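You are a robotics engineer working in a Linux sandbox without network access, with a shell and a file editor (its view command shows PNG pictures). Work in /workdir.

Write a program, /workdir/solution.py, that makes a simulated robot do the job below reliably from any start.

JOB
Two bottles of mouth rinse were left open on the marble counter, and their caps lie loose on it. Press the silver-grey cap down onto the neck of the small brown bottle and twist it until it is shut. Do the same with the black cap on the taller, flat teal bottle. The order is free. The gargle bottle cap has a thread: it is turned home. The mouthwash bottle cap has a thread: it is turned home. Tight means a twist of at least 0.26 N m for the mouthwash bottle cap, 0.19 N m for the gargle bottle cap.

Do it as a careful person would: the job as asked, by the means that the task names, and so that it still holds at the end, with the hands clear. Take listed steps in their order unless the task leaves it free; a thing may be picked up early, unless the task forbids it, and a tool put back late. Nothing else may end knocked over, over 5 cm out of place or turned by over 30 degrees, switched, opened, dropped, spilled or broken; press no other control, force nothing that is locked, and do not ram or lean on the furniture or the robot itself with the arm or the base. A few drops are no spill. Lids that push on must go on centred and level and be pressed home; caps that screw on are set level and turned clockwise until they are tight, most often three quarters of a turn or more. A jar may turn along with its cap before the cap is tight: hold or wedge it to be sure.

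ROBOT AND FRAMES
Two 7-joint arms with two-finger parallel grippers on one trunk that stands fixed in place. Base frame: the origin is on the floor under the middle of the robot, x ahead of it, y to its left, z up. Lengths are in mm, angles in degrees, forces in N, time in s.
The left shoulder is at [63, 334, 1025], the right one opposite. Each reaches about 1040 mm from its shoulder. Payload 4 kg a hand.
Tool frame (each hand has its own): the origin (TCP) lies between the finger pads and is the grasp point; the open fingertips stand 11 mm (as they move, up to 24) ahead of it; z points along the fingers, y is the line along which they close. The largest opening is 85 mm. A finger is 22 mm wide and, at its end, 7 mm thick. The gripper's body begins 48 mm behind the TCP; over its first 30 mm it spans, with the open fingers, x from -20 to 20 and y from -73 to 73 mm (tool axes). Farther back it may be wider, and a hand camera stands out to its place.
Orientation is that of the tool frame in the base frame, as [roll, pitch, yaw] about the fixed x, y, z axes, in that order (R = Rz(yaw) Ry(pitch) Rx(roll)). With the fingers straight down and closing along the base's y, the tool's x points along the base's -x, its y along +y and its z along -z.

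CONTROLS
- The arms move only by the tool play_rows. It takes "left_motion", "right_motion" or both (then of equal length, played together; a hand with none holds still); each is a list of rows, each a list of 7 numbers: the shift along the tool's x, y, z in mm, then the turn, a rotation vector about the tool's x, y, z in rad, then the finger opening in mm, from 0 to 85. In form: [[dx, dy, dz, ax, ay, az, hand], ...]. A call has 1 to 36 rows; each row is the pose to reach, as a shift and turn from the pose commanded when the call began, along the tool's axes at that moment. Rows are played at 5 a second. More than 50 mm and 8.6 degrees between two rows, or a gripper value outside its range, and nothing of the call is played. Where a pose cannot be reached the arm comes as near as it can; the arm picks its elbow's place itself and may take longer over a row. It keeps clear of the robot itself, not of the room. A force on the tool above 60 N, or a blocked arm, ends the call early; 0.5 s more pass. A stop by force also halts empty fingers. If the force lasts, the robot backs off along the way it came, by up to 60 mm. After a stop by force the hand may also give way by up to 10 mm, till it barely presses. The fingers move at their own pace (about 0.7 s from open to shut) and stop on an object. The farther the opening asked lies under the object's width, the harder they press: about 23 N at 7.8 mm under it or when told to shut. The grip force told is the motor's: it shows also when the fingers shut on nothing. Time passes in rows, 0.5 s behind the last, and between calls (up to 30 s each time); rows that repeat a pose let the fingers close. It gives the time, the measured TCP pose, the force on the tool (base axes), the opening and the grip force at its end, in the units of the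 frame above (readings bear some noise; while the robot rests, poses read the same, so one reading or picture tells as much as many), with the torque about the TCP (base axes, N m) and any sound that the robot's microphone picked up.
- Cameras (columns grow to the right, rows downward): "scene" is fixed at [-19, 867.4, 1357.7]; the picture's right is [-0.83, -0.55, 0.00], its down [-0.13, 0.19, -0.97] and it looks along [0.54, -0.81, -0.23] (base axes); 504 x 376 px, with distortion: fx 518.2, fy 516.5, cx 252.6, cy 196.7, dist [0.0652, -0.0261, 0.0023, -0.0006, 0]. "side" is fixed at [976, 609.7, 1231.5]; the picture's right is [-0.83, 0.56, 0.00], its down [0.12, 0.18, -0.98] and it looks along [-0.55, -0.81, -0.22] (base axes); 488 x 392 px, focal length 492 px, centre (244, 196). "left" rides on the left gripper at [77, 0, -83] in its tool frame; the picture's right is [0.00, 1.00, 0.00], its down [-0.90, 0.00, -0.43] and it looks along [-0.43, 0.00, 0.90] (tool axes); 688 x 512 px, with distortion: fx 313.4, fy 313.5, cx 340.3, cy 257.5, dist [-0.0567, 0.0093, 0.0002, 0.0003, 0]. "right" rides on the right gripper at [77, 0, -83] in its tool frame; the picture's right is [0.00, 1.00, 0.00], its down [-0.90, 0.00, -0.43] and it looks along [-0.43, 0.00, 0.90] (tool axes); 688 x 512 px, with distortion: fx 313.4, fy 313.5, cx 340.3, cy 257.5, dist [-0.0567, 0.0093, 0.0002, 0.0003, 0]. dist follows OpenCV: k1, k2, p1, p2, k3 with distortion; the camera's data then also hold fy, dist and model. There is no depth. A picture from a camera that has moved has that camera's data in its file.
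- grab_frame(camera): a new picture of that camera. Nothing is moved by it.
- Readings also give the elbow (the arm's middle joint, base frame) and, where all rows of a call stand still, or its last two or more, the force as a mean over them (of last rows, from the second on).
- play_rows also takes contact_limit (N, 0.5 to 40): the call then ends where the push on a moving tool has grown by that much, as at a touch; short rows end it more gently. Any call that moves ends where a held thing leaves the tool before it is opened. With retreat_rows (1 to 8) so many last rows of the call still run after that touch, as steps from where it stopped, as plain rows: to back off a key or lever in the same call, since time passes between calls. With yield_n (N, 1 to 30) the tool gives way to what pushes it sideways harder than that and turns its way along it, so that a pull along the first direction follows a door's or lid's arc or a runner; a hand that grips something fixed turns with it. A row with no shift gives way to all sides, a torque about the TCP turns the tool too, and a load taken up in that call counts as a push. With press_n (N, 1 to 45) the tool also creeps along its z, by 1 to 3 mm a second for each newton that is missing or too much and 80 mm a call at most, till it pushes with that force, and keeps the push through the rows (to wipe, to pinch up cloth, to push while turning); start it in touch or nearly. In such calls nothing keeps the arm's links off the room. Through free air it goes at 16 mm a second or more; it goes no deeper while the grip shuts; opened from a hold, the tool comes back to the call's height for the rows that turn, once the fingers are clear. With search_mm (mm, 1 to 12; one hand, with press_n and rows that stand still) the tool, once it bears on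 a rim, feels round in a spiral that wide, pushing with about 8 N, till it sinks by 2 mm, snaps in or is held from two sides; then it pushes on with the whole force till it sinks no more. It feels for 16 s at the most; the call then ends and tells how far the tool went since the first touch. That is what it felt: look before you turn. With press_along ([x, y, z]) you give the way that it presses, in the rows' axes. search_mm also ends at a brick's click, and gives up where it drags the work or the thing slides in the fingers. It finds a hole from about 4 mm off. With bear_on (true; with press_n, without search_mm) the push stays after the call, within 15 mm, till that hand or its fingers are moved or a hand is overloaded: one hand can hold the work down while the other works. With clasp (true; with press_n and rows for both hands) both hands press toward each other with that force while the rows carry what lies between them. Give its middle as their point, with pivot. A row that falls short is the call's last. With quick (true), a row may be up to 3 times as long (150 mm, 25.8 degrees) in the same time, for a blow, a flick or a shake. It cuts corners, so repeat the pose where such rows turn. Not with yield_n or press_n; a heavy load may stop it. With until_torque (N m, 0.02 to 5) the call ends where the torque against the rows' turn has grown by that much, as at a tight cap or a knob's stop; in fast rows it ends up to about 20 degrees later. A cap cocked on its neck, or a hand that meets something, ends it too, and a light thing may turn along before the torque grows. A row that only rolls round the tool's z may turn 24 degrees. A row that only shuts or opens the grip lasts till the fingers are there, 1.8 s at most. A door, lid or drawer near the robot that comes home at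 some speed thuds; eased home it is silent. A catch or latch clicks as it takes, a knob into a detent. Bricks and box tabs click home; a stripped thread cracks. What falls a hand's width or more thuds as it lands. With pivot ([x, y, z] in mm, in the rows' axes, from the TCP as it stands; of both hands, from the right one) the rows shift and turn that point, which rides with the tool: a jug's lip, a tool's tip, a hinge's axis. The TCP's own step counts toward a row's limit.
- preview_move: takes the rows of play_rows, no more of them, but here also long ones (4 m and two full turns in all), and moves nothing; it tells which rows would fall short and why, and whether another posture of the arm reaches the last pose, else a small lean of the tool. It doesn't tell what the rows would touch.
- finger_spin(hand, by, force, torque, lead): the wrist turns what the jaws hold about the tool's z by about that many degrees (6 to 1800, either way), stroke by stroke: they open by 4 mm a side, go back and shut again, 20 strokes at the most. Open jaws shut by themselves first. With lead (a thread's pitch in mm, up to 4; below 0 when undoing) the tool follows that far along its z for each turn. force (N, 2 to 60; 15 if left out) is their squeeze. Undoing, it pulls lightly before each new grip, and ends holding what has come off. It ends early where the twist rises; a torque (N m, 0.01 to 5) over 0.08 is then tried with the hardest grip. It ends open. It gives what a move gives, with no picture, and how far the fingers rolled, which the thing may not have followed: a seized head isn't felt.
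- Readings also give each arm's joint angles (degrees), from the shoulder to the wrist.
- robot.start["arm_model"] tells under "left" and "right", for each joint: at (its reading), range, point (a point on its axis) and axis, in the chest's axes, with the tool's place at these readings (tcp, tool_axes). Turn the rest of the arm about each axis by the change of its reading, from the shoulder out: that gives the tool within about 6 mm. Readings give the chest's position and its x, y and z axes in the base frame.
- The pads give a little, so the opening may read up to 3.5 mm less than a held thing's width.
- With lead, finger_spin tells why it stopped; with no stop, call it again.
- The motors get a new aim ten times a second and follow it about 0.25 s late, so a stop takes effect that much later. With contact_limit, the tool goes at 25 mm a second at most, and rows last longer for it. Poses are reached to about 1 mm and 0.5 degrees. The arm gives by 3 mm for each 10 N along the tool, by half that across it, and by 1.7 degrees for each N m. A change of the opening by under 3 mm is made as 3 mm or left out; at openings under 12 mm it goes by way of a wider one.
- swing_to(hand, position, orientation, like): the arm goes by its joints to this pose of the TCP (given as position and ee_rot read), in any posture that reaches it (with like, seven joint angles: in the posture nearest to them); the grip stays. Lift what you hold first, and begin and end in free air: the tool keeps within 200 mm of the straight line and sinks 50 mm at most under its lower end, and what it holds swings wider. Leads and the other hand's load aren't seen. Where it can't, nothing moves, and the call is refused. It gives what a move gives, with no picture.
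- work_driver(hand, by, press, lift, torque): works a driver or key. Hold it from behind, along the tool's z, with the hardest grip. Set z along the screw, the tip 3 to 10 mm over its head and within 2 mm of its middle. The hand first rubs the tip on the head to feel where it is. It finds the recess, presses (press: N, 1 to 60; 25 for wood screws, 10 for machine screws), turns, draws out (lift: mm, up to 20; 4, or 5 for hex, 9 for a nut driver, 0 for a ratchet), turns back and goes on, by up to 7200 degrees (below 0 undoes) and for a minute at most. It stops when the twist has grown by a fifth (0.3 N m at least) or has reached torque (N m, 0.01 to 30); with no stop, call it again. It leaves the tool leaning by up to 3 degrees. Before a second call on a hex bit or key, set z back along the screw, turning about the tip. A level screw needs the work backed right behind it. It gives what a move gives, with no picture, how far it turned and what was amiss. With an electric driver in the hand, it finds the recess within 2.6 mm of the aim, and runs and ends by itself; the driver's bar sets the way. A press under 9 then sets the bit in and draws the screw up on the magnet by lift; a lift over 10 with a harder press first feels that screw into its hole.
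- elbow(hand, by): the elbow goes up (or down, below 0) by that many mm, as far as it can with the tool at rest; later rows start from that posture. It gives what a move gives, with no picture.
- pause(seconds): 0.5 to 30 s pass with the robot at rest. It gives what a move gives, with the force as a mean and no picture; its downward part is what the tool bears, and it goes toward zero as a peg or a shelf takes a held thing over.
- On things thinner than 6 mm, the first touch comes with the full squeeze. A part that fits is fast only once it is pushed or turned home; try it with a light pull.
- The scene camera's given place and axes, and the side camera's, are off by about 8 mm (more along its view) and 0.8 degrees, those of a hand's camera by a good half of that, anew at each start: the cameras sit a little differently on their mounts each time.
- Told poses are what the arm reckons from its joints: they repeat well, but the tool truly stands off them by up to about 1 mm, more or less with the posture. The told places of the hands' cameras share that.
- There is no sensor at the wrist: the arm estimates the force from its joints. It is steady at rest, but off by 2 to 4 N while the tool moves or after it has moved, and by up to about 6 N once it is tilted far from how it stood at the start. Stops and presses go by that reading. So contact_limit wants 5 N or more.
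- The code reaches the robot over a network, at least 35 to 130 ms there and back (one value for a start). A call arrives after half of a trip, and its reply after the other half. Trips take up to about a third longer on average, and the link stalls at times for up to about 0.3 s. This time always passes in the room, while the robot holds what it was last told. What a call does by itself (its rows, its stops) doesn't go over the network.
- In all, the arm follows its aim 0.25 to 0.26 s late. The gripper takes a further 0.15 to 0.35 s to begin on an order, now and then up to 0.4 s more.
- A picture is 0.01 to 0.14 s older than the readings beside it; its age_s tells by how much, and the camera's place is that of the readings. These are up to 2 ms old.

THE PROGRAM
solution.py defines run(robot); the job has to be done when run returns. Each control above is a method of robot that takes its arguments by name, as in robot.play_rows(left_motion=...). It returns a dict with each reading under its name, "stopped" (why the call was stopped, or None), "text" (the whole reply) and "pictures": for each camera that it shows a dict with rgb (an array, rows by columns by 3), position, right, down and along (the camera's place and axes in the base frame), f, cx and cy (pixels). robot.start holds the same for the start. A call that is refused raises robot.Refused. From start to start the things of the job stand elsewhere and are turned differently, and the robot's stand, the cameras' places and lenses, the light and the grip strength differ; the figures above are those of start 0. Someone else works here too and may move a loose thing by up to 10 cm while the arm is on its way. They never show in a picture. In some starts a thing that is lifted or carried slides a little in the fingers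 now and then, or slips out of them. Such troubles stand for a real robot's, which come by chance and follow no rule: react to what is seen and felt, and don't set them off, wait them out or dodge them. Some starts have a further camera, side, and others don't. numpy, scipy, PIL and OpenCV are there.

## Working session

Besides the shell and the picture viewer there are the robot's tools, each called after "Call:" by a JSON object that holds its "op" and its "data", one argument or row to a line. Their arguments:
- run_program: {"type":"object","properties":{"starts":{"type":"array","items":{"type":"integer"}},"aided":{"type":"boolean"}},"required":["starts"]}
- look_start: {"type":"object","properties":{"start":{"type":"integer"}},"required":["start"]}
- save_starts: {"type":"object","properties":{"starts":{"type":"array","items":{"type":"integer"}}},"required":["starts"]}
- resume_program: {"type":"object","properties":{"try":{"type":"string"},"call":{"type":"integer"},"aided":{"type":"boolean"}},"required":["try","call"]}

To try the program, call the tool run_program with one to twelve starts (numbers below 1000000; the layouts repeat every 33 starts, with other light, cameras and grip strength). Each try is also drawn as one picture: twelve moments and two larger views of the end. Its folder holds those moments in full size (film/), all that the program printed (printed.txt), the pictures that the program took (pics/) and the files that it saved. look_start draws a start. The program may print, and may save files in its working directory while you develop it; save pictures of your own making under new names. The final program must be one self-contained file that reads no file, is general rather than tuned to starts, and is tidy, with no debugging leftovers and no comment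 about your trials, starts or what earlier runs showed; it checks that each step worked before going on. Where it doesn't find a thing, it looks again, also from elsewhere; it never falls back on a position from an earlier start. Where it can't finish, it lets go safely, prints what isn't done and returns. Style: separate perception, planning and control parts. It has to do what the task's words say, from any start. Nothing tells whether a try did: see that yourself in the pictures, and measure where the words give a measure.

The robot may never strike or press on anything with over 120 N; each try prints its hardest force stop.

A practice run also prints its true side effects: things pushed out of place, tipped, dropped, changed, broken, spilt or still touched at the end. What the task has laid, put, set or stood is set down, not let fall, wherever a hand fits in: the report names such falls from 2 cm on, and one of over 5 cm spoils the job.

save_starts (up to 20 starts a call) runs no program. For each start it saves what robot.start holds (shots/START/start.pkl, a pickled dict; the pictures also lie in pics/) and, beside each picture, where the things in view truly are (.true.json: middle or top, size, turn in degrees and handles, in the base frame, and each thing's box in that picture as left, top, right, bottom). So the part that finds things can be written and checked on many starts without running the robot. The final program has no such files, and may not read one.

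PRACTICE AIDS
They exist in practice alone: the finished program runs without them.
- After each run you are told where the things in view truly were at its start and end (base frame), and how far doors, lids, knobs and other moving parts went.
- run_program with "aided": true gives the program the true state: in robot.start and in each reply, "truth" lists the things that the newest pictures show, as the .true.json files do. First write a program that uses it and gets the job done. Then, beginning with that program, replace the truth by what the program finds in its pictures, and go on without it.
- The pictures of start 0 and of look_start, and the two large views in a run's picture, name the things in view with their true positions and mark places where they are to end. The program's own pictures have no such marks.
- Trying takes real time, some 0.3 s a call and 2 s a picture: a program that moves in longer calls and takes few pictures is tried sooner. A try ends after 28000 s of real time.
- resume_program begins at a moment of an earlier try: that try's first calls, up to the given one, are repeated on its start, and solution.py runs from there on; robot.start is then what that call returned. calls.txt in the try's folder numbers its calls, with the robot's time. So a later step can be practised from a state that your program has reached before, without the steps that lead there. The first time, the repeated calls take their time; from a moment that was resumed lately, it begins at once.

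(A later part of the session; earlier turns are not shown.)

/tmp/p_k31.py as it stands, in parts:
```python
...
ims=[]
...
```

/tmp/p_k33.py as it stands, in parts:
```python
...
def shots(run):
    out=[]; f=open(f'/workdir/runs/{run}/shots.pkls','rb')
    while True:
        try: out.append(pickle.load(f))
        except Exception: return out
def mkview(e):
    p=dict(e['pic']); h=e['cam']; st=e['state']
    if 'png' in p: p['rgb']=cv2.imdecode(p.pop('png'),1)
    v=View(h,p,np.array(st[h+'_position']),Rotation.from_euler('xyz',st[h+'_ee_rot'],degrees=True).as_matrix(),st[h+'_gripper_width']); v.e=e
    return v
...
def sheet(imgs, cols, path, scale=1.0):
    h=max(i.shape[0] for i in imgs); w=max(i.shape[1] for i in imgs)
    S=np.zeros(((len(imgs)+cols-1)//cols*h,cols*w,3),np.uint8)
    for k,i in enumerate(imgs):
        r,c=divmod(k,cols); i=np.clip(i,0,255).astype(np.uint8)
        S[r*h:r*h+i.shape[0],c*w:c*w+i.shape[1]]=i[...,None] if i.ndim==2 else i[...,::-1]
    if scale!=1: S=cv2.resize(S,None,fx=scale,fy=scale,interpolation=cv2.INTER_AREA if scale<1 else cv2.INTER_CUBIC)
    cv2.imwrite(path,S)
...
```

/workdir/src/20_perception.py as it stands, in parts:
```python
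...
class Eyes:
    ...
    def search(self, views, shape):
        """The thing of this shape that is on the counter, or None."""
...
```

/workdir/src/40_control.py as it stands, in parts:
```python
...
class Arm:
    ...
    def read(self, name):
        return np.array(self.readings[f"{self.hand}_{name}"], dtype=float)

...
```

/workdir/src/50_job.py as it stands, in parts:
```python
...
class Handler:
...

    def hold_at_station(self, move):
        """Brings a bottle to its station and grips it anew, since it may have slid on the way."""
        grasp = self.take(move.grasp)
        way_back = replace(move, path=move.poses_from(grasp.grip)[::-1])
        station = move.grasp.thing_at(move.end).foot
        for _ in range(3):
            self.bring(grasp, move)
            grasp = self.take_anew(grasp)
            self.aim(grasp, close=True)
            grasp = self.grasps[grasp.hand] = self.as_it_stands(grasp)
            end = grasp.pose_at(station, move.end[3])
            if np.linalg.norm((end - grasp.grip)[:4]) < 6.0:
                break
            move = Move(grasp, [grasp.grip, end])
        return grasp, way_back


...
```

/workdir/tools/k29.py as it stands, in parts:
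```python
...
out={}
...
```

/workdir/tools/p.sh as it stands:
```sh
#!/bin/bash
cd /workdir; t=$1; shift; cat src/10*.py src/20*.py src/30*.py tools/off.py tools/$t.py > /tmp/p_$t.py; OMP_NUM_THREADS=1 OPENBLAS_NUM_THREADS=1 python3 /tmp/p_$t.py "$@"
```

View /workdir/runs/034_start135/film.png

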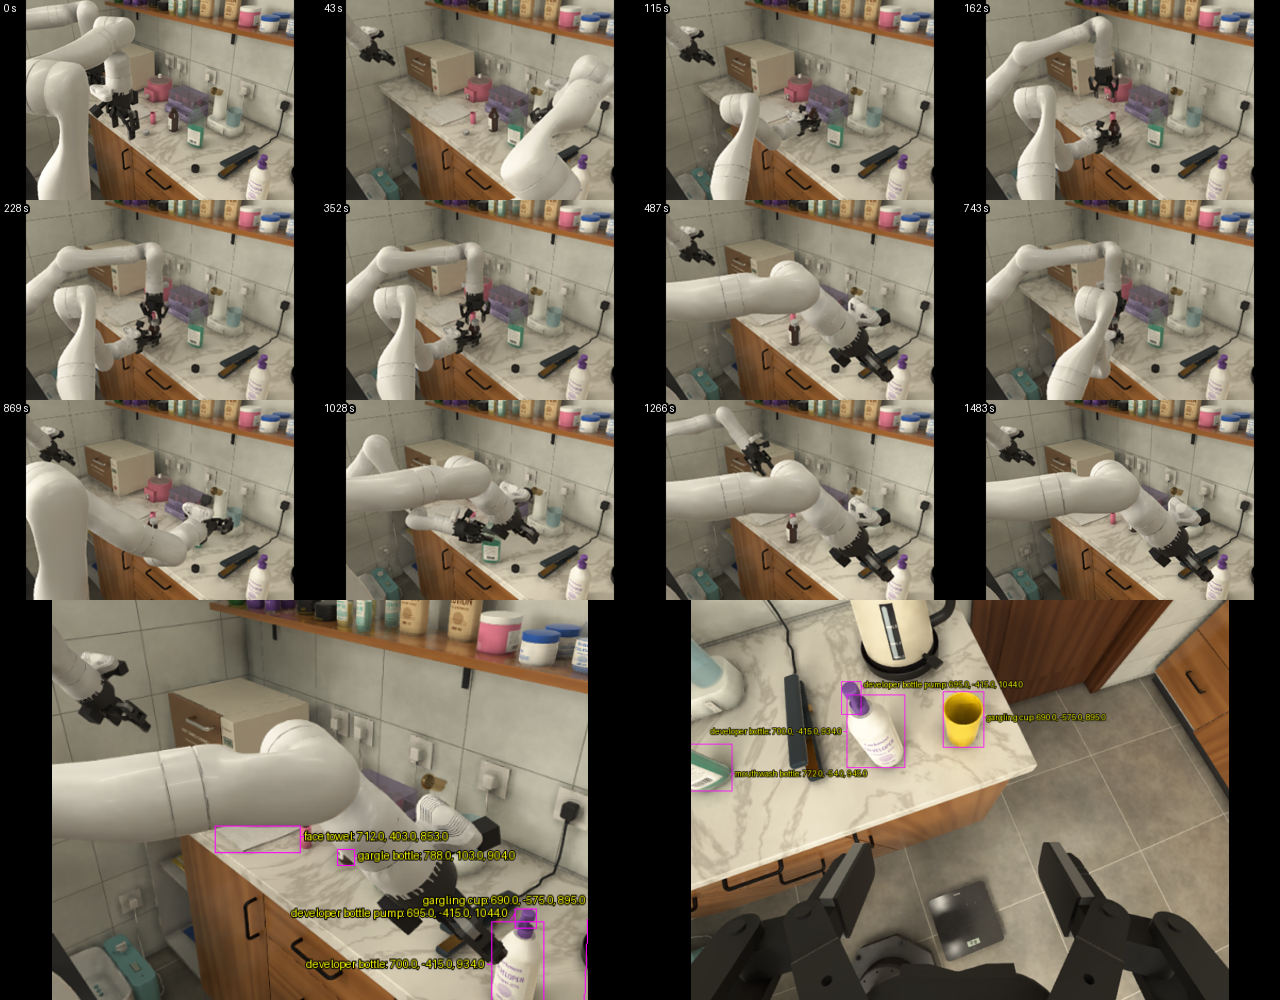

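```bash
cd /workdir && sed -n 78,170p runs/034_start135/log.txt | cut -c1-215 | sed -e 's/hold_at_station/H/' -e 's/ j \[.*\] *$//' | awk 'NR<45 || NR>84 || /set_fingers/ || /screw_home\/stroke\/roll/ && NR%4==0'
```

```text
90 H/take_anew/aim PIC right g[644,84,904]y66t0 m[773,-53,945]y105t0 gC[660,170,860]y180t0 mC[650,-170,860]y180t0
    track gargle bottle moved [-0.5  0.3  0. ] 0.0 err [ 0.4 -3.8 -0.4] e 0.60 c 0.58
91 153s H/take_anew/close_on/grip/set_fingers r  p [637.1  78.5 906.9] F [-1.4  3.5  1.8] Mz -0.17 0.24 oy -69.8 w 53.7
93 H/aim PIC right g[644,84,904]y66t0 m[773,-53,945]y105t0 gC[660,170,860]y180t0 mC[650,-170,860]y180t0
    track gargle bottle moved [-0.2 -0.3  0. ] 0.0 err [ 0.2 -4.2 -0.4] e 0.61 c 0.54
94 157s fetch/take/approach/swing l  p [ 500.7  320.6 1180.1] F [ 0.9 -2.3  0.9] Mz 0.18 -0.18 oy -80.1 w 85.3
95 159s fetch/take/approach/set_fingers l  p [ 500.   320.  1180.2] F [ 0.2 -1.5  0.3] Mz 0.07 -0.16 oy -80.2 w 62.6
96 162s fetch/take/approach l  p [ 659.2  169.4 1069.1] F [-0.5  0.1  0.6] Mz 0.05 -0.05 oy -80.1 w 62.6
97 169s fetch/take/approach l {'contact_limit': 14.0} p [660.3 170.1 920.9] F [-1.8 -0.9  2.4] Mz -0.01 -0.03 oy -80.1 w 62.6
99 fetch/take/aim PIC left g[644,84,904]y66t0 m[773,-53,945]y105t0 gC[660,170,860]y180t0 mC[650,-170,860]y180t0
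    track gargle bottle cap moved [-0.4 -0.8  0. ] 0.0 err [-0.4 -0.6 -0.4] e 0.47 c 0.55
100 172s fetch/take l {'contact_limit': 14.0} p [659.9 170.  897.1] F [-1.1 -0.2  2.2] Mz -0.06 -0.04 oy -80.1 w 62.6
102 fetch/take/aim PIC left g[644,84,904]y66t0 m[773,-53,945]y105t0 gC[660,170,860]y180t0 mC[650,-170,860]y180t0
    track gargle bottle cap moved [-0.2 -0.2  0. ] 0.0 err [-0.6 -0.7 -0.4] e 0.41 c 0.51
103 174s fetch/take l {'contact_limit': 14.0} p [659.1 169.2 875.4] F [-0.2 -1.2  3. ] Mz -0.07 -0.07 oy -80.2 w 62.6
105 fetch/take/aim PIC left g[644,84,904]y66t0 m[773,-53,945]y105t0 gC[660,170,860]y180t0 mC[650,-170,860]y180t0
    track gargle bottle cap moved [0.4 0.  0. ] 0.0 err [-0.2 -0.7 -0.4] e 0.40 c 0.49
106 178s fetch/take/close_on/grip/set_fingers l  p [659.2 169.2 875.6] F [-0.2 -1.   3. ] Mz -0.07 -0.05 oy -80.2 w 33.7
107 179s fetch/carry l  p [659.7 169.  889.6] F [-0.7 -1.  -0.8] Mz -0.11 -0.04 oy -80.1 w 33.7
108 182s fetch/carry l  p [ 679.7  139.7 1007.1] F [-1.8 -0.3  0.6] Mz -0.07 -0.06 oy -80.2 w 33.7
109 184s fetch/carry l  p [ 643.9   80.3 1006.4] F [-0.2 -0.3  1. ] Mz -0.09 -0.03 oy -80.2 w 33.7
111 set_on/centre PIC right g[644,84,904]y66t0 m[773,-53,945]y105t0 gC[645,81,991]y142t0 mC[650,-170,860]y180t0
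113 set_on/centre PIC left g[644,84,904]y66t0 m[773,-53,945]y105t0 gC[645,81,991]y142t0 mC[650,-170,860]y180t0
    held_cap (array([645. ,  81.6, 980.1]), array([  0.2,   0. , -26.3]))
114 188s set_on/centre l {'contact_limit': 14.0} p [ 643.    77.8 1006.8] F [ 1.2  0.  -0.2] Mz -0.05 -0.04 oy -80.2 w 33.7
116 set_on/centre PIC right g[644,84,904]y66t0 m[773,-53,945]y105t0 gC[644,78,992]y142t0 mC[650,-170,860]y180t0
118 set_on/centre PIC left g[644,84,904]y66t0 m[773,-53,945]y105t0 gC[644,78,992]y142t0 mC[650,-170,860]y180t0
    held_cap (array([644.2,  79.2, 980.7]), array([  0.3,   0.1, -26.1]))
119 192s set_on/roll l  p [ 643.3   78.  1006.3] F [-1.5 -0.6  2.1] Mz -0.06 -0.03 oy -80.1 w 33.7
120 195s set_on/press l {'press_n': 8.0} p [642.6  77.8 983.2] F [-1.1 -0.3  3.8] Mz -0.03 -0.04 oy -80.1 w 33.7
121 199s set_on/roll l {'press_n': 8.0} p [643.   78.5 982.8] F [-1.8 -0.3  8.5] Mz 0.0 -0.06 oy -80.2 w 33.7
122 200s screw_home/stroke/grip_anew/set_fingers l  p [643.   78.5 982.6] F [-1.1  0.   0.7] Mz 0.0 0.02 oy -80.1 w 61.9
123 205s screw_home/stroke/grip_anew l  p [643.8  78.5 978.1] F [-0.1 -1.2  0.2] Mz -0.11 0.01 oy -80.1 w 61.9
124 206s screw_home/stroke/grip_anew l  p [642.7  78.  982.4] F [-0.8 -1.1  0.2] Mz -0.13 0.0 oy -80.1 w 61.9
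125 208s screw_home/stroke/grip_anew/grip/set_fingers l  p [642.6  78.2 982.5] F [-0.7 -1.1  0. ] Mz -0.12 0.0 oy -80.2 w 33.3
126 208s screw_home/stroke/roll l  p [642.5  78.  982.6] F [-0.5 -0.9 -0.1] Mz -0.04 0.02 oy -80.2 w 33.3
127 209s screw_home/stroke/roll l  p [642.5  77.9 982.4] F [-0.8 -1.4  1.8] Mz -0.09 0.01 oy -80.2 w 33.3
128 210s screw_home/stroke/roll l  p [642.5  78.  982.4] F [-1.1 -1.3  2. ] Mz -0.02 0.02 oy -80.2 w 33.3
129 211s screw_home/stroke/roll l  p [642.6  78.2 982.4] F [-0.6 -1.5  2.7] Mz -0.05 0.02 oy -80.2 w 33.3
130 212s screw_home/stroke/roll l  p [642.5  78.  982.5] F [ 0.3 -1.4  0.4] Mz -0.08 0.0 oy -80.2 w 33.3
131 213s screw_home/stroke/roll l  p [642.5  78.  982.6] F [ 0.9 -1.8  1.3] Mz -0.09 0.0 oy -80.2 w 33.3
132 214s screw_home/stroke/roll l  p [642.8  78.5 982.8] F [ 1.5 -0.1  0.1] Mz -0.02 0.01 oy -80.2 w 33.3
133 215s screw_home/stroke/roll l  p [642.9  78.5 982.5] F [-1.3 -1.   0.3] Mz -0.1 0.01 oy -80.2 w 33.3
134 216s screw_home/stroke/roll l  p [642.8  78.4 982.6] F [ 0.5 -1.2  1.6] Mz -0.12 0.01 oy -80.2 w 33.3
136 218s screw_home/stroke/grip_anew/set_fingers l  p [642.7  78.3 982.4] F [ 0.5 -0.9  1.5] Mz 0.01 0.01 oy -80.2 w 61.9
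138 225s screw_home/stroke/grip_anew/grip/set_fingers l  p [643.3  78.4 982.7] F [-1.5 -1.2  0.6] Mz 0.05 0.01 oy -80.2 w 33.7
142 229s screw_home/stroke/roll l  p [643.5  78.  983.1] F [-0.8 -1.7  0.7] Mz -0.02 0.01 oy -80.2 w 33.7
146 232s screw_home/stroke/roll l  p [643.7  78.5 982.9] F [-0.6 -0.8  0.5] Mz 0.03 -0.01 oy -80.2 w 33.7
149 236s screw_home/stroke/grip_anew/set_fingers l  p [643.7  78.1 982.5] F [-1.  -2.9  0.4] Mz -0.04 0.01 oy -80.1 w 61.9
151 242s screw_home/stroke/grip_anew/grip/set_fingers l  p [643.   78.4 982.7] F [-1.9  0.   1. ] Mz -0.09 0.01 oy -80.1 w 33.7
154 245s screw_home/stroke/roll l  p [643.  78. 983.] F [-0.6 -1.2  2.1] Mz 0.03 0.01 oy -80.1 w 33.7
158 249s screw_home/stroke/roll l  p [643.3  78.4 983. ] F [1.7 0.  2.1] Mz 0.04 0.01 oy -80.1 w 33.7
162 253s screw_home/stroke/grip_anew/set_fingers l  p [643.1  78.  982.9] F [ 0.2 -0.9  1. ] Mz -0.01 0.02 oy -80.1 w 62.6
164 260s screw_home/stroke/grip_anew/grip/set_fingers l  p [642.9  78.  982.9] F [ 0.3 -0.9  1.7] Mz -0.15 0.02 oy -80.1 w 34.0
166 262s screw_home/stroke/roll l  p [643.   78.2 982.9] F [ 0.9 -0.7  0.4] Mz 0.0 0.02 oy -80.2 w 34.0
170 266s screw_home/stroke/roll l  p [643.7  78.4 983.1] F [-1.2 -0.3  2.3] Mz 0.09 0.02 oy -80.2 w 34.0
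174 270s screw_home/stroke/roll l  p [643.6  78.5 983.2] F [ 0.3 -0.9 -0.1] Mz -0.1 0.02 oy -80.1 w 34.0
175 272s lift_off/grip_anew/set_fingers l  p [643.6  78.5 983.2] F [ 0.1 -0.7 -0.1] Mz -0.1 0.03 oy -80.2 w 62.6
176 274s lift_off/grip_anew l  p [643.   78.3 982.7] F [ 0.  -0.5  1.9] Mz 0.01 0.02 oy -80.2 w 62.6
177 276s lift_off/grip_anew/grip/set_fingers l  p [642.9  78.2 982.5] F [ 0.1 -0.4  1.9] Mz 0.01 0.03 oy -80.2 w 34.0
178 278s lift_off l {'contact_limit': 10.0} p [ 644.1   79.8 1006. ] F [-0.5 -0.1  1.2] Mz -0.04 0.03 oy -80.2 w 34.0
>>> the gargle bottle cap turns freely; setting it on anew
180 set_on/centre PIC right g[644,84,904]y66t0 m[773,-53,945]y105t0 gC[645,80,992]y49t0 mC[650,-170,860]y180t0
182 set_on/centre PIC left g[644,84,904]y66t0 m[773,-53,945]y105t0 gC[645,80,992]y49t0 mC[650,-170,860]y180t0
    held_cap (array([645.2,  81.2, 981.6]), array([  0.4,   0.1, -24.5]))
183 281s set_on/centre l {'contact_limit': 14.0} p [ 645.    79.  1005.8] F [-1.3 -0.6  0.2] Mz 0.03 0.03 oy -80.2 w 34.0
```

```bash
cd /workdir && cat > tools/k34.py <<'E'
S=shots(sys.argv[1]); ims=[]
for e in S:
    if e['n'] in eval(sys.argv[2]):
        v=mkview(e); ims.append(v.rgb); print(e['n'],e['tag'],e['cam'])
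sheet(ims,int(sys.argv[3]),'/tmp/a.png',float(sys.argv[4]))
E
grep -n "centre PIC" runs/034_start135/log.txt | cut -c1-170
```

```text
99:111 set_on/centre PIC right g[644,84,904]y66t0 m[773,-53,945]y105t0 gC[645,81,991]y142t0 mC[650,-170,860]y180t0
100:113 set_on/centre PIC left g[644,84,904]y66t0 m[773,-53,945]y105t0 gC[645,81,991]y142t0 mC[650,-170,860]y180t0
103:116 set_on/centre PIC right g[644,84,904]y66t0 m[773,-53,945]y105t0 gC[644,78,992]y142t0 mC[650,-170,860]y180t0
104:118 set_on/centre PIC left g[644,84,904]y66t0 m[773,-53,945]y105t0 gC[644,78,992]y142t0 mC[650,-170,860]y180t0
167:180 set_on/centre PIC right g[644,84,904]y66t0 m[773,-53,945]y105t0 gC[645,80,992]y49t0 mC[650,-170,860]y180t0
168:182 set_on/centre PIC left g[644,84,904]y66t0 m[773,-53,945]y105t0 gC[645,80,992]y49t0 mC[650,-170,860]y180t0
171:185 set_on/centre PIC right g[644,84,904]y66t0 m[773,-53,945]y105t0 gC[646,79,992]y49t0 mC[650,-170,860]y180t0
172:187 set_on/centre PIC left g[644,84,904]y66t0 m[773,-53,945]y105t0 gC[646,79,992]y49t0 mC[650,-170,860]y180t0
235:249 set_on/centre PIC right g[644,84,904]y66t0 m[773,-53,945]y105t0 gC[645,80,991]y-42t1 mC[650,-170,860]y180t0
236:251 set_on/centre PIC left g[644,84,904]y66t0 m[773,-53,945]y105t0 gC[645,80,991]y-42t1 mC[650,-170,860]y180t0
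239:254 set_on/centre PIC right g[644,84,904]y66t0 m[773,-53,945]y105t0 gC[642,79,992]y-42t1 mC[650,-170,860]y180t0
240:256 set_on/centre PIC left g[644,84,904]y66t0 m[773,-53,945]y105t0 gC[642,79,992]y-42t1 mC[650,-170,860]y180t0
436:458 set_on/centre PIC right g[649,104,904]y67t0 m[773,-53,945]y105t0 gC[649,96,990]y-175t0 mC[650,-170,860]y180t0
437:460 set_on/centre PIC left g[649,104,904]y67t0 m[773,-53,945]y105t0 gC[649,96,990]y-175t0 mC[650,-170,860]y180t0
440:463 set_on/centre PIC right g[649,104,904]y67t0 m[773,-53,945]y105t0 gC[652,98,991]y-175t0 mC[650,-170,860]y180t0
441:465 set_on/centre PIC left g[649,104,904]y67t0 m[773,-53,945]y105t0 gC[652,98,991]y-175t0 mC[650,-170,860]y180t0
504:527 set_on/centre PIC right g[648,105,904]y67t0 m[773,-53,945]y105t0 gC[649,96,992]y94t0 mC[650,-170,860]y180t0
505:529 set_on/centre PIC left g[648,105,904]y67t0 m[773,-53,945]y105t0 gC[649,96,992]y94t0 mC[650,-170,860]y180t0
508:532 set_on/centre PIC right g[648,105,904]y67t0 m[773,-53,945]y105t0 gC[647,95,990]y94t0 mC[650,-170,860]y180t0
509:534 set_on/centre PIC left g[648,105,904]y67t0 m[773,-53,945]y105t0 gC[647,95,990]y94t0 mC[650,-170,860]y180t0
678:724 set_on/centre PIC left g[648,105,904]y67t0 m[616,-61,945]y130t0 mC[616,-61,1073]y154t0 gC[647,93,968]y0t0
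679:726 set_on/centre PIC right g[648,105,904]y67t0 m[616,-61,945]y130t0 mC[616,-61,1073]y154t0 gC[647,93,968]y0t0
```

```bash
cd /workdir && sed -n 17,82p runs/034_start135/log.txt | cut -c1-235 | sed -e 's/hold_at_station/H/' -e 's/m\[773.*//' ; tools/p.sh k34 034_start135 '(93,116,118,463)' 2 1.0
```

```text
    world 850.3 570.0 g[787.1 105.8]0 gC[660.  170.2]0 m[772.2 -53.2]-76 mC[ 649.8 -169. ]0
23 74s H/take/approach/swing r  p [ 620.  -269.6 1169.7] F [0.5 4.1 1.4] Mz -0.2 0.21 oy -69.8 w 85.3 j [ -6   6  -2 129  31 -38 -22] 
24 74s H/take/approach/set_fingers r  p [ 620.1 -270.  1169.8] F [0.5 4.  1.3] Mz -0.19 0.19 oy -69.8 w 85.3 j [ -6   6  -2 129  31 -38 -22] 
25 78s H/take/approach r  p [ 695.7   88.9 1140.5] F [-2.1  4.   2. ] Mz -0.24 0.21 oy -69.8 w 85.3 j [ 54  34  12  91 -61 -36  42] 
27 H/take/approach PIC right g[787,106,904]y69t0 
    track gargle bottle moved [ 0.5 -2.2  0. ] 0.0 err [ 0.6 -2.4  0.3] e 0.53 c 0.33
28 81s H/take/approach r {'contact_limit': 14.0} p [ 697.4   87.7 1105.6] F [-0.3  3.3  2. ] Mz -0.18 0.26 oy -69.8 w 85.3 j [ 53  37  11  94 -56 -38  35] 
30 H/take/approach PIC right g[787,106,904]y69t0 
    track gargle bottle moved [ 0.6 -2.8  0. ] 0.0 err [ 0.7 -3.   0.3] e 0.54 c 0.53
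31 84s H/take/approach r {'contact_limit': 14.0} p [ 697.4   87.7 1071. ] F [-1.3  2.8  2.1] Mz -0.24 0.24 oy -69.8 w 85.3 j [ 53  40  10  95 -52 -42  29] 
33 H/take/approach PIC right g[787,106,904]y69t0 
    track gargle bottle moved [ 1.2 -3.2  0. ] 0.0 err [ 1.3 -3.4  0.3] e 0.56 c 0.51
34 87s H/take/approach r {'contact_limit': 14.0} p [ 697.3   87.9 1035.4] F [-1.2  2.1  2.3] Mz -0.15 0.24 oy -69.8 w 85.3 j [ 52  44   9  96 -49 -46  24] 
36 H/take/approach PIC right g[787,106,904]y69t0 
    track gargle bottle moved [ 0.8 -3.5  0. ] 0.0 err [ 0.8 -3.7  0.3] e 0.55 c 0.51
37 91s H/take/approach r {'contact_limit': 14.0} p [ 697.6   88.  1002.2] F [-1.   2.5  2.5] Mz -0.1 0.26 oy -69.8 w 85.3 j [ 52  47   8  97 -46 -49  21] 
39 H/take/approach PIC right g[787,106,904]y69t0 
    track gargle bottle moved [ 1.  -3.6  0. ] 0.0 err [ 1.1 -3.8  0.3] e 0.55 c 0.60
40 94s H/take/approach r {'contact_limit': 14.0} p [696.8  87.6 966.3] F [-0.1  3.2  2.8] Mz -0.16 0.27 oy -69.9 w 85.3 j [ 51  51   8  98 -44 -52  17] 
42 H/take/approach PIC right g[787,106,904]y69t0 
    track gargle bottle moved [ 0.2 -3.7  0. ] 0.0 err [ 0.2 -3.9  0.3] e 0.56 c 0.72
43 97s H/take/approach r {'contact_limit': 14.0} p [697.3  88.2 932.5] F [-1.2  3.9  2.1] Mz -0.38 0.27 oy -69.8 w 85.3 j [ 51  55   8  97 -43 -55  14] 
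45 H/take/aim PIC right g[787,106,904]y69t0 
    track gargle bottle moved [ 1.  -3.1  0. ] 0.0 err [ 1.1 -3.3  0.3] e 0.57 c 0.59
46 101s H/take r {'contact_limit': 14.0} p [738.8  93.3 919.5] F [-0.8  3.3  1.8] Mz -0.16 0.26 oy -69.8 w 85.3 j [ 48  59   8  90 -41 -50  15] 
48 H/take/aim PIC right g[787,106,904]y69t0 
    track gargle bottle moved [ 0.  -0.2  0. ] 0.0 err [ 1.1 -3.5  0.3] e 0.54 c 0.61
49 105s H/take r {'contact_limit': 14.0} p [780.5 100.1 907.8] F [-0.7  2.9  1.9] Mz 0.04 0.26 oy -69.8 w 85.3 j [ 46  63   9  81 -41 -46  17] 
51 H/take/aim PIC right g[787,106,904]y69t0 
    track gargle bottle moved [ 0.  -0.5 -0.6] 0.0 err [ 1.1 -4.  -0.4] e 0.58 c 0.59
52 108s H/take/close_on/grip/set_fingers r  p [780.1 100.4 908.2] F [-0.7  2.8  2.3] Mz 0.04 0.27 oy -69.8 w 53.7 j [ 46  63   9  81 -41 -46  17] 
53 110s H/bring/carry/haul r {'contact_limit': 10.0} p [780.2 101.1 922.6] F [-2.4  1.1  3.8] Mz -0.16 0.27 oy -69.8 w 53.7 j [ 46  62   9  81 -42 -45  18] 
55 H/bring/carry/haul PIC right g[787,106,904]y68t0 
56 114s H/bring/carry/haul/set_down r {'contact_limit': 10.0} p [780.1 101.3 922.5] F [-1.4  1.2  2.5] Mz -0.1 0.26 oy -69.9 w 53.7 j [ 47  62   9  81 -42 -46  17] ["stopped in row 7 (right hand): the force on the tool ch
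57 115s H/bring/carry/haul/set_down/set_fingers r  p [780.4 100.8 922.1] F [-2.3  2.9  1.1] Mz -0.19 0.25 oy -69.8 w 62.9 j [ 47  62  10  81 -43 -45  18] 
58 116s H/bring/carry/haul/set_down r  p [779.7 101.3 907.1] F [-2.2  3.8  1.4] Mz -0.11 0.26 oy -69.8 w 62.9 j [ 47  63   9  81 -42 -46  17] 
60 H/bring/carry/haul/take_anew/aim PIC right g[786,106,904]y68t0 
    track gargle bottle moved [-0.4  0.   0. ] 0.0 err [ 1.5 -3.3 -0.4] e 0.59 c 0.56
61 120s H/bring/carry/haul/take_anew/close_on/grip/set_fingers r  p [779.7 101.1 907.2] F [-0.7  3.4  1.6] Mz -0.17 0.25 oy -69.8 w 53.7 j [ 47  64   9  81 -42 -46  16] 
62 121s H/bring/carry/haul r  p [779.4 101.3 920.4] F [-1.1  1.4 -0.6] Mz -0.03 0.25 oy -69.8 w 53.7 j [ 47  62  10  81 -42 -46  17] 
63 123s H/bring/carry/haul r {'contact_limit': 10.0} p [752.5  96.5 924. ] F [0.2 1.3 4.6] Mz 0.05 0.26 oy -69.8 w 53.7 j [ 48  60   9  87 -42 -48  16] 
65 H/bring/carry/haul PIC right g[761,102,904]y68t0 
66 126s H/bring/carry/haul/set_down r {'contact_limit': 10.0} p [752.   96.3 923.9] F [-0.5  2.8  1.8] Mz -0.08 0.25 oy -69.8 w 53.7 j [ 48  60   9  87 -42 -49  15] ["stopped in row 7 (right hand): the force on the tool c
67 127s H/bring/carry/haul/set_down/set_fingers r  p [751.8  96.6 923.4] F [-0.4  3.5  1.3] Mz -0.25 0.24 oy -69.8 w 62.9 j [ 48  60   9  87 -42 -49  16] 
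68 128s H/bring/carry/haul/set_down r  p [751.9  96.2 907.2] F [-2.5  3.   2. ] Mz -0.38 0.23 oy -69.8 w 62.9 j [ 48  62   9  86 -42 -49  15] 
70 H/bring/carry/haul/take_anew/aim PIC right g[761,102,904]y68t0 
    track gargle bottle moved [1.8 0.4 0. ] 0.0 err [ 1.  -3.6 -0.4] e 0.59 c 0.56
71 130s H/bring/carry/haul/take_anew/close_on r  p [754.3  95.8 906.6] F [-1.1  2.7  0.4] Mz -0.1 0.24 oy -69.8 w 62.9 j [ 48  62   9  86 -42 -49  15] 
72 132s H/bring/carry/haul/take_anew/close_on/grip/set_fingers r  p [754.3  96.3 906.8] F [-1.5  2.9  2.1] Mz -0.15 0.25 oy -69.8 w 53.7 j [ 48  62   9  86 -42 -49  15] 
73 134s H/bring/carry/haul r  p [754.   96.6 920.9] F [-2.1  4.4 -0.4] Mz -0.46 0.25 oy -69.8 w 53.7 j [ 48  60   9  86 -42 -48  16] 
74 135s H/bring/carry/haul r {'contact_limit': 10.0} p [722.3  92.9 920.8] F [-1.   2.1 -1.3] Mz 0.0 0.25 oy -69.8 w 53.7 j [ 51  59   9  92 -43 -53  14] 
76 H/bring/carry/haul PIC right g[729,97,918]y67t1 
77 138s H/bring/carry/haul r {'contact_limit': 10.0} p [693.8  87.6 921.7] F [-0.8  2.9 -0.3] Mz -0.16 0.25 oy -69.8 w 53.7 j [ 52  57   8  97 -44 -56  13] 
79 H/bring/carry/haul PIC right g[701,93,918]y67t0 
80 141s H/bring/carry/haul r {'contact_limit': 10.0} p [665.3  83.2 920.8] F [ 0.   3.8 -0.1] Mz -0.41 0.25 oy -69.8 w 53.7 j [ 54  56   8 102 -45 -59  12] 
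82 H/bring/carry/haul PIC right g[672,88,918]y67t0 
83 144s H/bring/carry/haul r {'contact_limit': 10.0} p [636.8  78.5 921.2] F [-1.9  3.1 -1.2] Mz -0.12 0.24 oy -69.8 w 53.7 j [ 57  54   7 106 -48 -61  11] 
85 H/bring/carry/haul PIC right g[644,84,918]y66t0 
86 148s H/bring/set_down r {'contact_limit': 10.0} p [637.6  78.1 906.8] F [-1.5  3.5 -0.4] Mz -0.25 0.25 oy -69.8 w 53.7 j [ 57  56   7 105 -47 -62  10] 
87 149s H/bring/set_down/set_fingers r  p [637.2  78.4 907. ] F [-1.2  3.6  2. ] Mz -0.26 0.26 oy -69.8 w 62.9 j [ 57  56   7 105 -47 -62  10] 
88 150s H/bring/set_down r  p [637.2  78.4 906.8] F [-1.2  3.6  1.9] Mz -0.26 0.23 oy -69.8 w 62.9 j [ 57  56   7 105 -47 -62  10] 
90 H/take_anew/aim PIC right g[644,84,904]y66t0 
    track gargle bottle moved [-0.5  0.3  0. ] 0.0 err [ 0.4 -3.8 -0.4] e 0.60 c 0.58
91 153s H/take_anew/close_on/grip/set_fingers r  p [637.1  78.5 906.9] F [-1.4  3.5  1.8] Mz -0.17 0.24 oy -69.8 w 53.7 j [ 57  56   7 105 -47 -62  10] 
93 H/aim PIC right g[644,84,904]y66t0 
    track gargle bottle moved [-0.2 -0.3  0. ] 0.0 err [ 0.2 -4.2 -0.4] e 0.61 c 0.54
93 hold_at_station/aim right
116 set_on/centre right
118 set_on/centre left
463 set_on/centre right
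```

View /tmp/a.png

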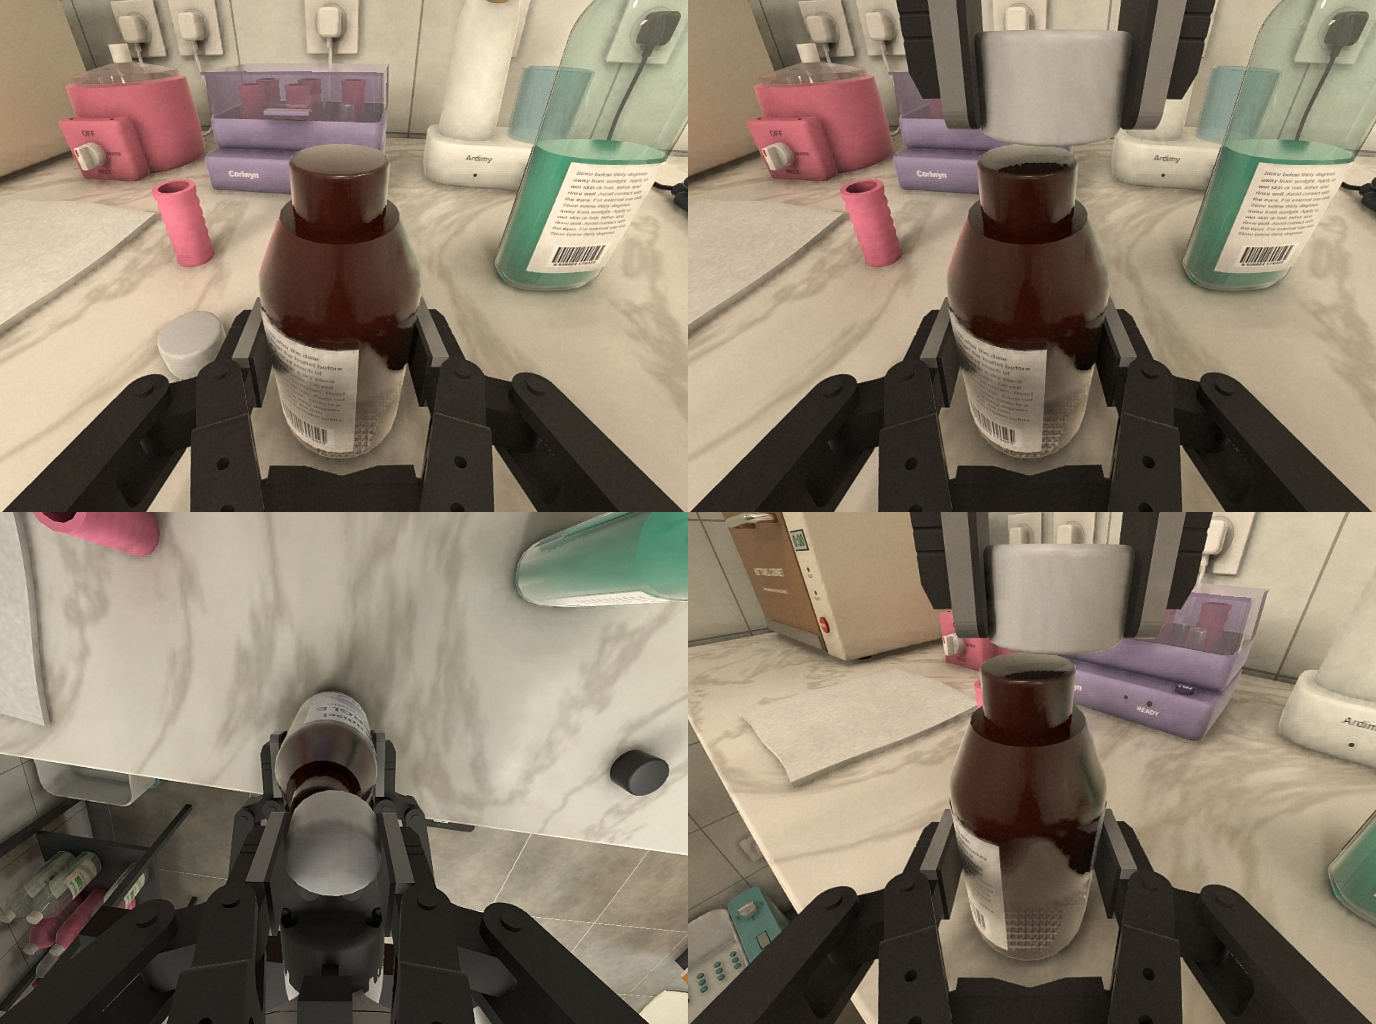

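```bash
cd /workdir && cat tools/k30.py; ls runs | grep -E '^0(2|3)' | wc -l; ls /tmp/*.pkl 2>/dev/null; df -h /tmp /workdir | tail -2
```

```text
D={}
for k in 'ab': D.update(pickle.load(open(f'/tmp/centre_{k}.pkl','rb')))
rows=[]
for run,(cal,items) in D.items():
    E=Eyes(); E.mounts,E.whites,E.plane,E.edge=cal
    for e,e2,j,seen,tb,T in items:
        job=JOBS[j]; a,b=E.prepare(mkview(e)),E.prepare(mkview(e2))
        if job.cap.name not in T: continue
        cap=np.array(T[job.cap.name]['centre'])-10*UP
        if b.opening>40: continue
        try: rim,off=E.held_cap(a,b,job.cap,26.0)
        except Trouble as t: print(run,e['n'],t); continue
        facing = np.sign((a.camera.position - b.tool_position) @ b.tool_axes[:, 0])
        zs=np.arange(4.0,24.0); pts=np.array([[11*facing,b.opening/2+3,z] for z in zs])@b.tool_axes.T+b.tool_position
        vis=a.sees(pts); z0=zs[vis].min() if vis.any() else 99
        ax=np.array([level(bearing(a.tool_axes[:,2])),level(bearing(a.tool_axes[:,2])+90),UP])
        err=ax@((rim-seen)-(cap-tb)); told=ax@((b.tool_position+off-seen)-(cap-tb))
        rows.append((j,z0,*err,*told))
        if len(sys.argv)>1 or np.hypot(*err[:2])>1.5: print(run,e['n'],j,'from z',z0,'pitch',round(np.degrees(-np.arcsin(a.tool_axes[2,2]))),'fit',err,'told',told)
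R=np.array(rows)
for j in (0,1):
    r=R[R[:,0]==j]; print(j,len(r),'fit mean',r[:,2:5].mean(0),'sd',r[:,2:5].std(0),'max',np.hypot(r[:,2],r[:,3]).max(),'| told mean',r[:,5:8].mean(0),'sd',r[:,5:8].std(0),'max',np.hypot(r[:,5],r[:,6]).max())
82
/tmp/cal.pkl
/tmp/cands0.pkl
/tmp/cands1.pkl
/tmp/centre_a.pkl
/tmp/centre_b.pkl
/tmp/k5.pkl
/dev/vda        252G  8.6G   73G  11% /
/dev/vda        252G  8.6G   73G  11% /
```

```bash
cd /workdir && grep -l centre_ tools/*.py; cat tools/k29.py 2>/dev/null | head -40; python3 -c "
import pickle
for k in 'ab':
    pass
"; grep -h "take_anew/aim PIC" -A1 runs/03[034]_start*/log.txt | grep track | sed -E 's/.*err \[(.*)\] e.*/\1/' | python3 -c "
import sys,numpy as np
R=np.array([l.split() for l in sys.stdin if len(l.split())==3],float); R=R[np.hypot(R[:,0],R[:,1])<10]; print(len(R),R.std(0),np.percentile(np.hypot(R[:,0],R[:,1]),[50,90,95,99]))"
for d in runs/0{20,21,23,24,25,30,33,34}_start*; do grep -h "hold_at_station/aim PIC" -A1 $d/log.txt | tr '\n' ' ' | sed -E 's/[0-9]+ hold_at_station\/aim PIC (l|r)[^ ]* [^\n]*?track/\1/' >/dev/null; python3 - $d <<'E'
import sys,re
L=open(sys.argv[1]+'/log.txt').read().split('\n'); out=[]
for i,l in enumerate(L):
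    if 'hold_at_station/aim PIC' in l:
        m=re.search(r'err \[(.*?)\]',L[i+1])
        if m: out.append(l.split()[3][0]+'('+' '.join(m.group(1).split()[:2])+')')
print(sys.argv[1][5:],*out,end=' || ')
E
done
```

```text
tools/k10.py
tools/k11.py
tools/k29.py
tools/k30.py
tools/k9.py
tools/off.py
# cache: calibration + centring pictures of every aided run
out={}
for run in sorted(os.listdir('/workdir/runs')):
    if run[:3] not in sys.argv[1].split(',') or not os.path.exists(f'/workdir/runs/{run}/shots.pkls'): continue
    S=shots(run)
    try:
        E=Eyes(); E.set_up([mkview(e) for e in surveys(S)[0]])
    except Exception as ex: print(run,ex); continue
    items=[]; last=None
    for i,e in enumerate(S):
        if e['tag'].endswith('hold_at_station/aim'): last=e
        if e['tag'].endswith('centre') and last and e['cam']==last['cam'] and e['truth']:
            T=TR([last,e,S[i+1]]); p=np.array(e['state'][e['cam']+'_position'])
            job=min([j for j in JOBS if j.bottle.name in T],key=lambda j:tthing(T,j.bottle).distance(p))
            tb=tthing(TR(last),job.bottle)
            seen=E.track(E.prepare(mkview(last)),tb,True)
            if seen is None: print(run,e['n'],'no track'); continue
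            items.append((e,S[i+1],JOBS.index(job),seen.foot,tb.foot,T))
    out[run]=((E.mounts,E.whites,E.plane,E.edge),items); print(run,len(items),flush=True)
pickle.dump(out,open(f'/tmp/centre_{sys.argv[2]}.pkl','wb'))
81 [1.28729976 1.39689053 0.97637073] [0.92195445 2.75862284 3.73630834 8.19288804]
020_start0 r(-1.4 0.) r(-0.9 0.8) r(-0.6 -0.3) r(-0.6 -0.1) l(-0. 0.) l(0.2 0.3) r(-0.5 -0.2) r(-1. -0.4) || 020_start4 r(-1. -0.5) r(-0.2 -0.2) l(-0.3 0.4) l(-0.3 0.4) || 020_start8 r(-1. -0.1) r(-1.2 -0.3) l(-0.8 0.3) l(-0.8 0.) || 021_start13 r(0.1 -0.1) r(-0.6 -0.1) l(0.4 -0.5) l(-0.6 0.7) || 021_start15 r(0.2 0.) r(0.2 0.) l(-13.1 5.9) l(-0.3 -0.3) l(0.3 0.6) l(0.3 0.6) || 021_start17 r(-0.3 0.8) r(-0.2 0.8) l(-0.8 -0.6) l(-0.5 -0.8) l(-0.4 0.) l(-0.4 -0.2) || 021_start2 r(0.6 -0.4) r(0.4 -0.1) l(-0.1 -0.3) l(0.8 0.3) || 021_start6 r(-1. 0.3) r(-0.5 0.6) l(-0.4 0.4) l(-0.4 0.4) || 023_start46 r(-0.3 -0.1) r(-0.3 -0.1) l(-0.3 0.5) l(-0.1 0.1) l(-0.5 -0.6) l(-0.2 0.6) || 024_start34 r(-2.4 0.1) r(-2.6 -0.4) l(0.5 -0.5) l(0.5 -0.5) || 024_start36 || 024_start38 || 024_start40 || 024_start42 || 024_start43 r(-0.1 0.1) r(0.1 0.3) l(0.1 -1.) l(0.6 -0.8) || 024_start44 || 024_start45 r(-0.7 -0.5) r(-0.2 -1.3) l(-0.8 -0.6) l(-0.5 -0.1) || 024_start47 || 024_start49 r(-0.4 -0.4) r(-0.6 -0.1) l(-0.3 0.3) l(0.5 0.1) r(-0.8 0.1) r(-0.8 0.5) r(-0.5 -0.) r(-0.7 -0.5) || 024_start51 || 024_start52 || 025_start33 r(-0.4 -0.4) r(-0.4 -0.2) l(-0.3 0.3) l(-0.6 0.1) l(-0.1 0.) l(-0.3 -0.1) || 025_start35 r(0.2 -0.6) r(-0.8 -1.1) l(0.5 -1.) l(0.7 -1.1) || 025_start36 r(-0.8 0.6) r(-1.2 -0.6) r(-2.1 -0.1) r(-1.3 -0.1) l(-35.8 7.6) l(0. 0.2) l(-0.1 0.4) l(-0.4 -0.1) l(-0.4 -1.) || 025_start38 r(-1.2 -1.) r(-0.1 -0.7) r(-0.6 -1.6) r(-0.4 -0.6) r(-0.8 -1.4) r(-0.6 -0.9) l(0.5 -0.2) l(-0.5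 -0.8) l(-0.2 -0.6) l(0.1 -0.4) || 025_start40 r(-0.3 -0.2) r(-0.3 -0.2) l(-0.8 0.1) l(-0.5 0.1) r(-0.5 -0.2) r(-0.7 0.) || 025_start42 r(-1.2 -0.1) r(-0.7 -0.1) l(0.7 0.8) l(0.2 0.6) || 025_start44 r(-0.7 -0.3) r(-0.9 -0.1) l(-1.2 0.) l(-1.2 -0.5) || 025_start47 r(0.6 0.9) r(0.8 0.9) l(-1.1 -1.) l(-0.5 -1.4) l(-0.8 -0.6) l(-0.6 -0.2) || 025_start51 r(-0.2 -0.6) r(0.1 -0.4) l(-0.2 -0.3) l(0.1 -0.4) || 025_start52 r(-0.5 0.4) r(-0.5 0.1) r(-0.3 0.5) r(1. 0.1) || 030_start66 r(-1.2 0.3) r(-1.2 0.4) l(0.2 0.5) l(-0.8 0.3) l(1.2 -0.2) l(2.2 0.6) || 030_start69 r(-0.3 0.3) r(-0.5 -0.3) l(0.8 -0.6) l(-0. 0.2) l(0.1 0.6) l(0.1 0.6) || 030_start71 r(1.1 0.8) r(0.4 0.3) l(-0.9 -1.) l(0.2 0.2) l(0.7 1.) l(1.2 1.7) l(1.2 1.2) l(0.9 1.2) || 030_start73 r(-1. -0.9) r(-0.7 -0.1) l(-0.6 -0.6) l(0.2 -0.2) || 030_start76 r(0.7 1.) r(-0.4 0.3) r(-0.8 -0.2) r(-0.8 -0.2) l(1.1 1.5) l(0.9 1.3) l(1. 1.7) l(0.8 1.) || 030_start78 r(-2.3 1.) r(-2.3 0.6) l(0.9 0.4) l(0.7 0.6) || 030_start80 r(-0.5 -1.1) r(-0.5 -1.1) r(-0.2 -0.5) r(-0.4 -0.7) || 030_start82 r(-0.6 -0.) r(-0.6 0.3) l(0.1 1.1) l(-0.1 1.4) l(0.6 0.9) l(0.8 0.7) || 030_start83 r(-0.9 0.2) r(-0.4 0.6) l(-0.1 -0.1) l(-0.6 -0.3) || 030_start85 r(-0.7 -0.4) r(-0.7 -0.9) l(0.1 -0.3) l(0.2 -0.3) || 033_start101 r(-1.6 -1.) l(0.3 -0.1) l(0.3 0.2) l(-0.5 0.3) r(0.5 -0.2) || 033_start102 r(-0.7 -1.) r(1.6 0.6) r(0.7 -0.5) || 033_start107 r(-0.3 0.2) l(0.2 -0.4) r(-0.3 -0.3) || 033_start110 r(-0.8 0.) r(-1. -0.4) r(-0.2 0.1) l(-1.2 -0.3) || 033_start113 r(-0.5 0.7) r(-0.9 -0.2) r(-0.5 0.4) l(-0.2 0.1) l(-0.5 0.3) || 033_start115 r(-1.5 1.3) l(-0.5 -0.1) l(-0. -0.5) || 034_start103 r(-0.9 -0.1) l(-1.3 -0.2) || 034_start104 r(0.2 0.1) l(0.5 1.6) || 034_start109 l(0. 0.) r(0. -1.) || 034_start114 r(-0.4 0.2) l(-0.6 -0.1) || 034_start116 l(-0.1 -0.6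) r(-1.1 0.3) || 034_start117 r(-0.8 0.3) l(-0.7 0.9) l(-0.4 0.9) || 034_start118 r(2. 2.2) l(-0.1 0.6) || 034_start135 r(0.2 -4.2) r(0.3 -8.8) l(-0.4 -0.4) l(0. -0.7) || 034_start146 r(-0.6 0.5) || 034_start99 r(-0.4 -0.2) r(-0.2 0.1) l(-0.3 0.3) || 
```

```bash
cd /workdir && (OMP_NUM_THREADS=1 tools/p.sh k29 030,033,034 c > /tmp/k29c.txt 2>&1 &); python3 - <<'E'
import re
L=open('/workdir/runs/034_start135/log.txt').read().split('\n'); last={}
for i,l in enumerate(L):
    m=re.match(r'(\d+) (\d+)s \S+ (l|r) .*?p (\[.*?\]) F (\[.*?\]).* j (\[.*?\])',l)
    if m: last[m.group(3)]=m
    if l.startswith('    track') and i>300 and 'err' in l:
        h=L[i-1].split('PIC ')[1][0]; m=last[h]
        print(m.group(1),h,m.group(4),m.group(5),m.group(6),l.split()[1][:1]+('C' if 'cap' in l else ''),re.search(r'err (\[.*?\])',l).group(1))
E
grep -n "survey PIC" runs/034_start135/log.txt | sed -n '7,8p;13,14p' | cut -c1-160; cat runs/034_start135/pics/000_right.json | head -50 | tr -d ' \n' | cut -c1-600
```

```text
352 r [ 568.5   27.2 1138.4] [-1.9  3.2  2.6] [ 24  16 -13 124  -2 -39   5] g [-1.2 -5.8 -0.4]
355 r [ 568.5   27.5 1105.7] [-3.3  2.4  1.4] [ 24  21 -13 126  -2 -46   6] g [-1.5 -6.3 -0.4]
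358 r [ 568.4   27.3 1070.2] [-1.9  3.4  0.7] [ 26  26 -11 128  -1 -54   6] g [-0.4 -5.7 -0.4]
361 r [ 568.5   27.5 1035.4] [-1.1  3.5  1. ] [ 26  31 -11 130  -1 -61   6] g [ 1.4 -5.  -0.4]
364 r [ 568.3   28.4 1001.6] [-1.6  4.6  1.2] [ 27  37 -10 131  -1 -68   7] g [ 0.8 -5.2 -0.4]
367 r [569.   27.5 966.2] [-1.5  3.   2.4] [ 27  44 -10 131   0 -74   6] g [ 1.4 -3.4 -0.4]
370 r [568.7  27.  930.7] [-1.8  3.4  2.1] [ 28  50  -9 131   1 -80   7] g [ 0.6 -4.1 -0.4]
373 r [603.5  51.8 919.2] [-2.3  3.6  1. ] [ 28  52  -9 123   1 -75   7] g [ 1.4 -4.1 -0.4]
376 r [638.7  75.7 906.6] [-2.8  2.5  2.3] [ 28  55  -9 114   1 -69   7] g [ 0.6 -9.3 -1. ]
389 r [638.4  95.5 906.4] [-2.4  3.7  2. ] [ 28  55  -9 112   6 -66   6] g [ 1.2 -9.  -1.3]
393 r [640.5  93.8 906.9] [-3.4  4.1  4.6] [ 27  55  -9 112   6 -66   6] g [ 0.3 -8.8 -0.9]
633 l [ 770.5  -35.1 1100. ] [ 1.4 -0.3  0. ] [  3  62  -6  41 103 -74 -80] m [ 0.2 -1.7 -0.9]
636 l [ 770.6  -39.9 1041.7] [ 0.4  0.6 -0.5] [  3  65  -7  45 101 -72 -72] m [ 0.2 -1.2 -0.9]
639 l [771.5 -46.  983.6] [ 1.7 -0.8  0.1] [  4  68  -7  49  98 -69 -64] m [-0.4 -0.4 -0.6]
685 l [610.3 -52.6 983.7] [ 1.4 -1.8 -1.2] [ 14  43 -12 119  29 -60  -1] m [-0.6 -0.2 -0.5]
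689 l [608.  -52.6 983.9] [ 2.1 -2.  -1.6] [ 18  43 -12 121  17 -62   3] m [-0.4 -0.4 -0.6]
700 l [609.2 -53.2 983.6] [ 1.6 -1.  -1.1] [ 14  44 -13 119  28 -60  -1] m [ 0.2 -0.4 -0.6]
704 l [610.2 -54.2 983.8] [ 1.5 -0.8 -2.2] [ 13  44 -13 118  30 -59  -1] m [ 0.  -0.7 -0.5]
710 r [ 650.3 -169.1  921. ] [-0.9  0.5  1.1] [  8  48 -17  58  13  75 -57] mC [ 0.5 -0.6 -0.5]
713 r [ 649.5 -169.5  897.7] [-0.5  0.5  0.8] [  8  49 -17  60  13  72 -57] mC [ 0.2 -0.6 -0.5]
716 r [ 649.8 -170.9  875.2] [-0.8  0.1  0.6] [  8  50 -16  62  13  69 -57] mC [ 0.2 -0.9 -0.5]
930 l [ 593.5  115.1 1140.1] [ 2.5 -1.2 -1.1] [ 53   7  24 123 -45 -24  33] g [ 2.5 -0.8 -0.5]
933 l [ 593.5  115.8 1101.5] [ 0.9 -3.1  0.6] [ 49  11  20 127 -33 -30  20] g [ 2.2 -1.  -0.5]
936 l [ 593.1  115.7 1063.7] [ 0.3 -1.8 -0.8] [ 46  16  17 130 -26 -36  11] g [ 2.5 -1.2 -0.5]
939 l [ 593.   116.  1027.5] [ 1.1 -2.4  0.4] [ 44  22  15 133 -22 -44   5] g [ 3.  -1.  -0.5]
942 l [592.9 116.4 990.8] [ 0.9 -2.   0.5] [ 42  28  13 135 -20 -51   0] g [ 3.  -1.  -0.5]
945 l [619.1 110.4 951. ] [ 0.5 -2.6  1. ] [ 40  36  12 131 -18 -55  -3] g [ 0.8 -0.5 -0.5]
948 l [644.  106.2 911.3] [ 1.8 -3.4 -0.5] [ 37  44  12 127 -16 -59  -6] g [ 0.4 -0.3 -0.9]
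316:332 survey PIC left g[644,84,904]y66t0 m[773,-53,945]y105t0 gC[641,78,968]y-134t0 mC[650,-170,860]y180t0
318:335 survey PIC left g[644,84,904]y66t0 m[773,-53,945]y105t0 gC[641,78,968]y-134t0
585:610 survey PIC left g[648,105,904]y67t0 m[773,-53,945]y105t0 gC[647,93,968]y0t0 mC[650,-170,860]y180t0
587:613 survey PIC left g[648,105,904]y67t0 m[773,-53,945]y105t0 gC[647,93,968]y0t0 mC[650,-170,860]y180t0
{"position":[282.0,-112.6,1234.0],"right":[0.0019,1.0,0.0056],"down":[0.9041,-0.0041,0.4272],"along":[0.4272,0.0042,-0.9041],"f":313.4,"cx":340.3,"cy":257.5,"fy":313.5,"dist":[-0.0567,0.0093,0.0002,0.0003,0],"model":"radial","age_s":0.035}
```

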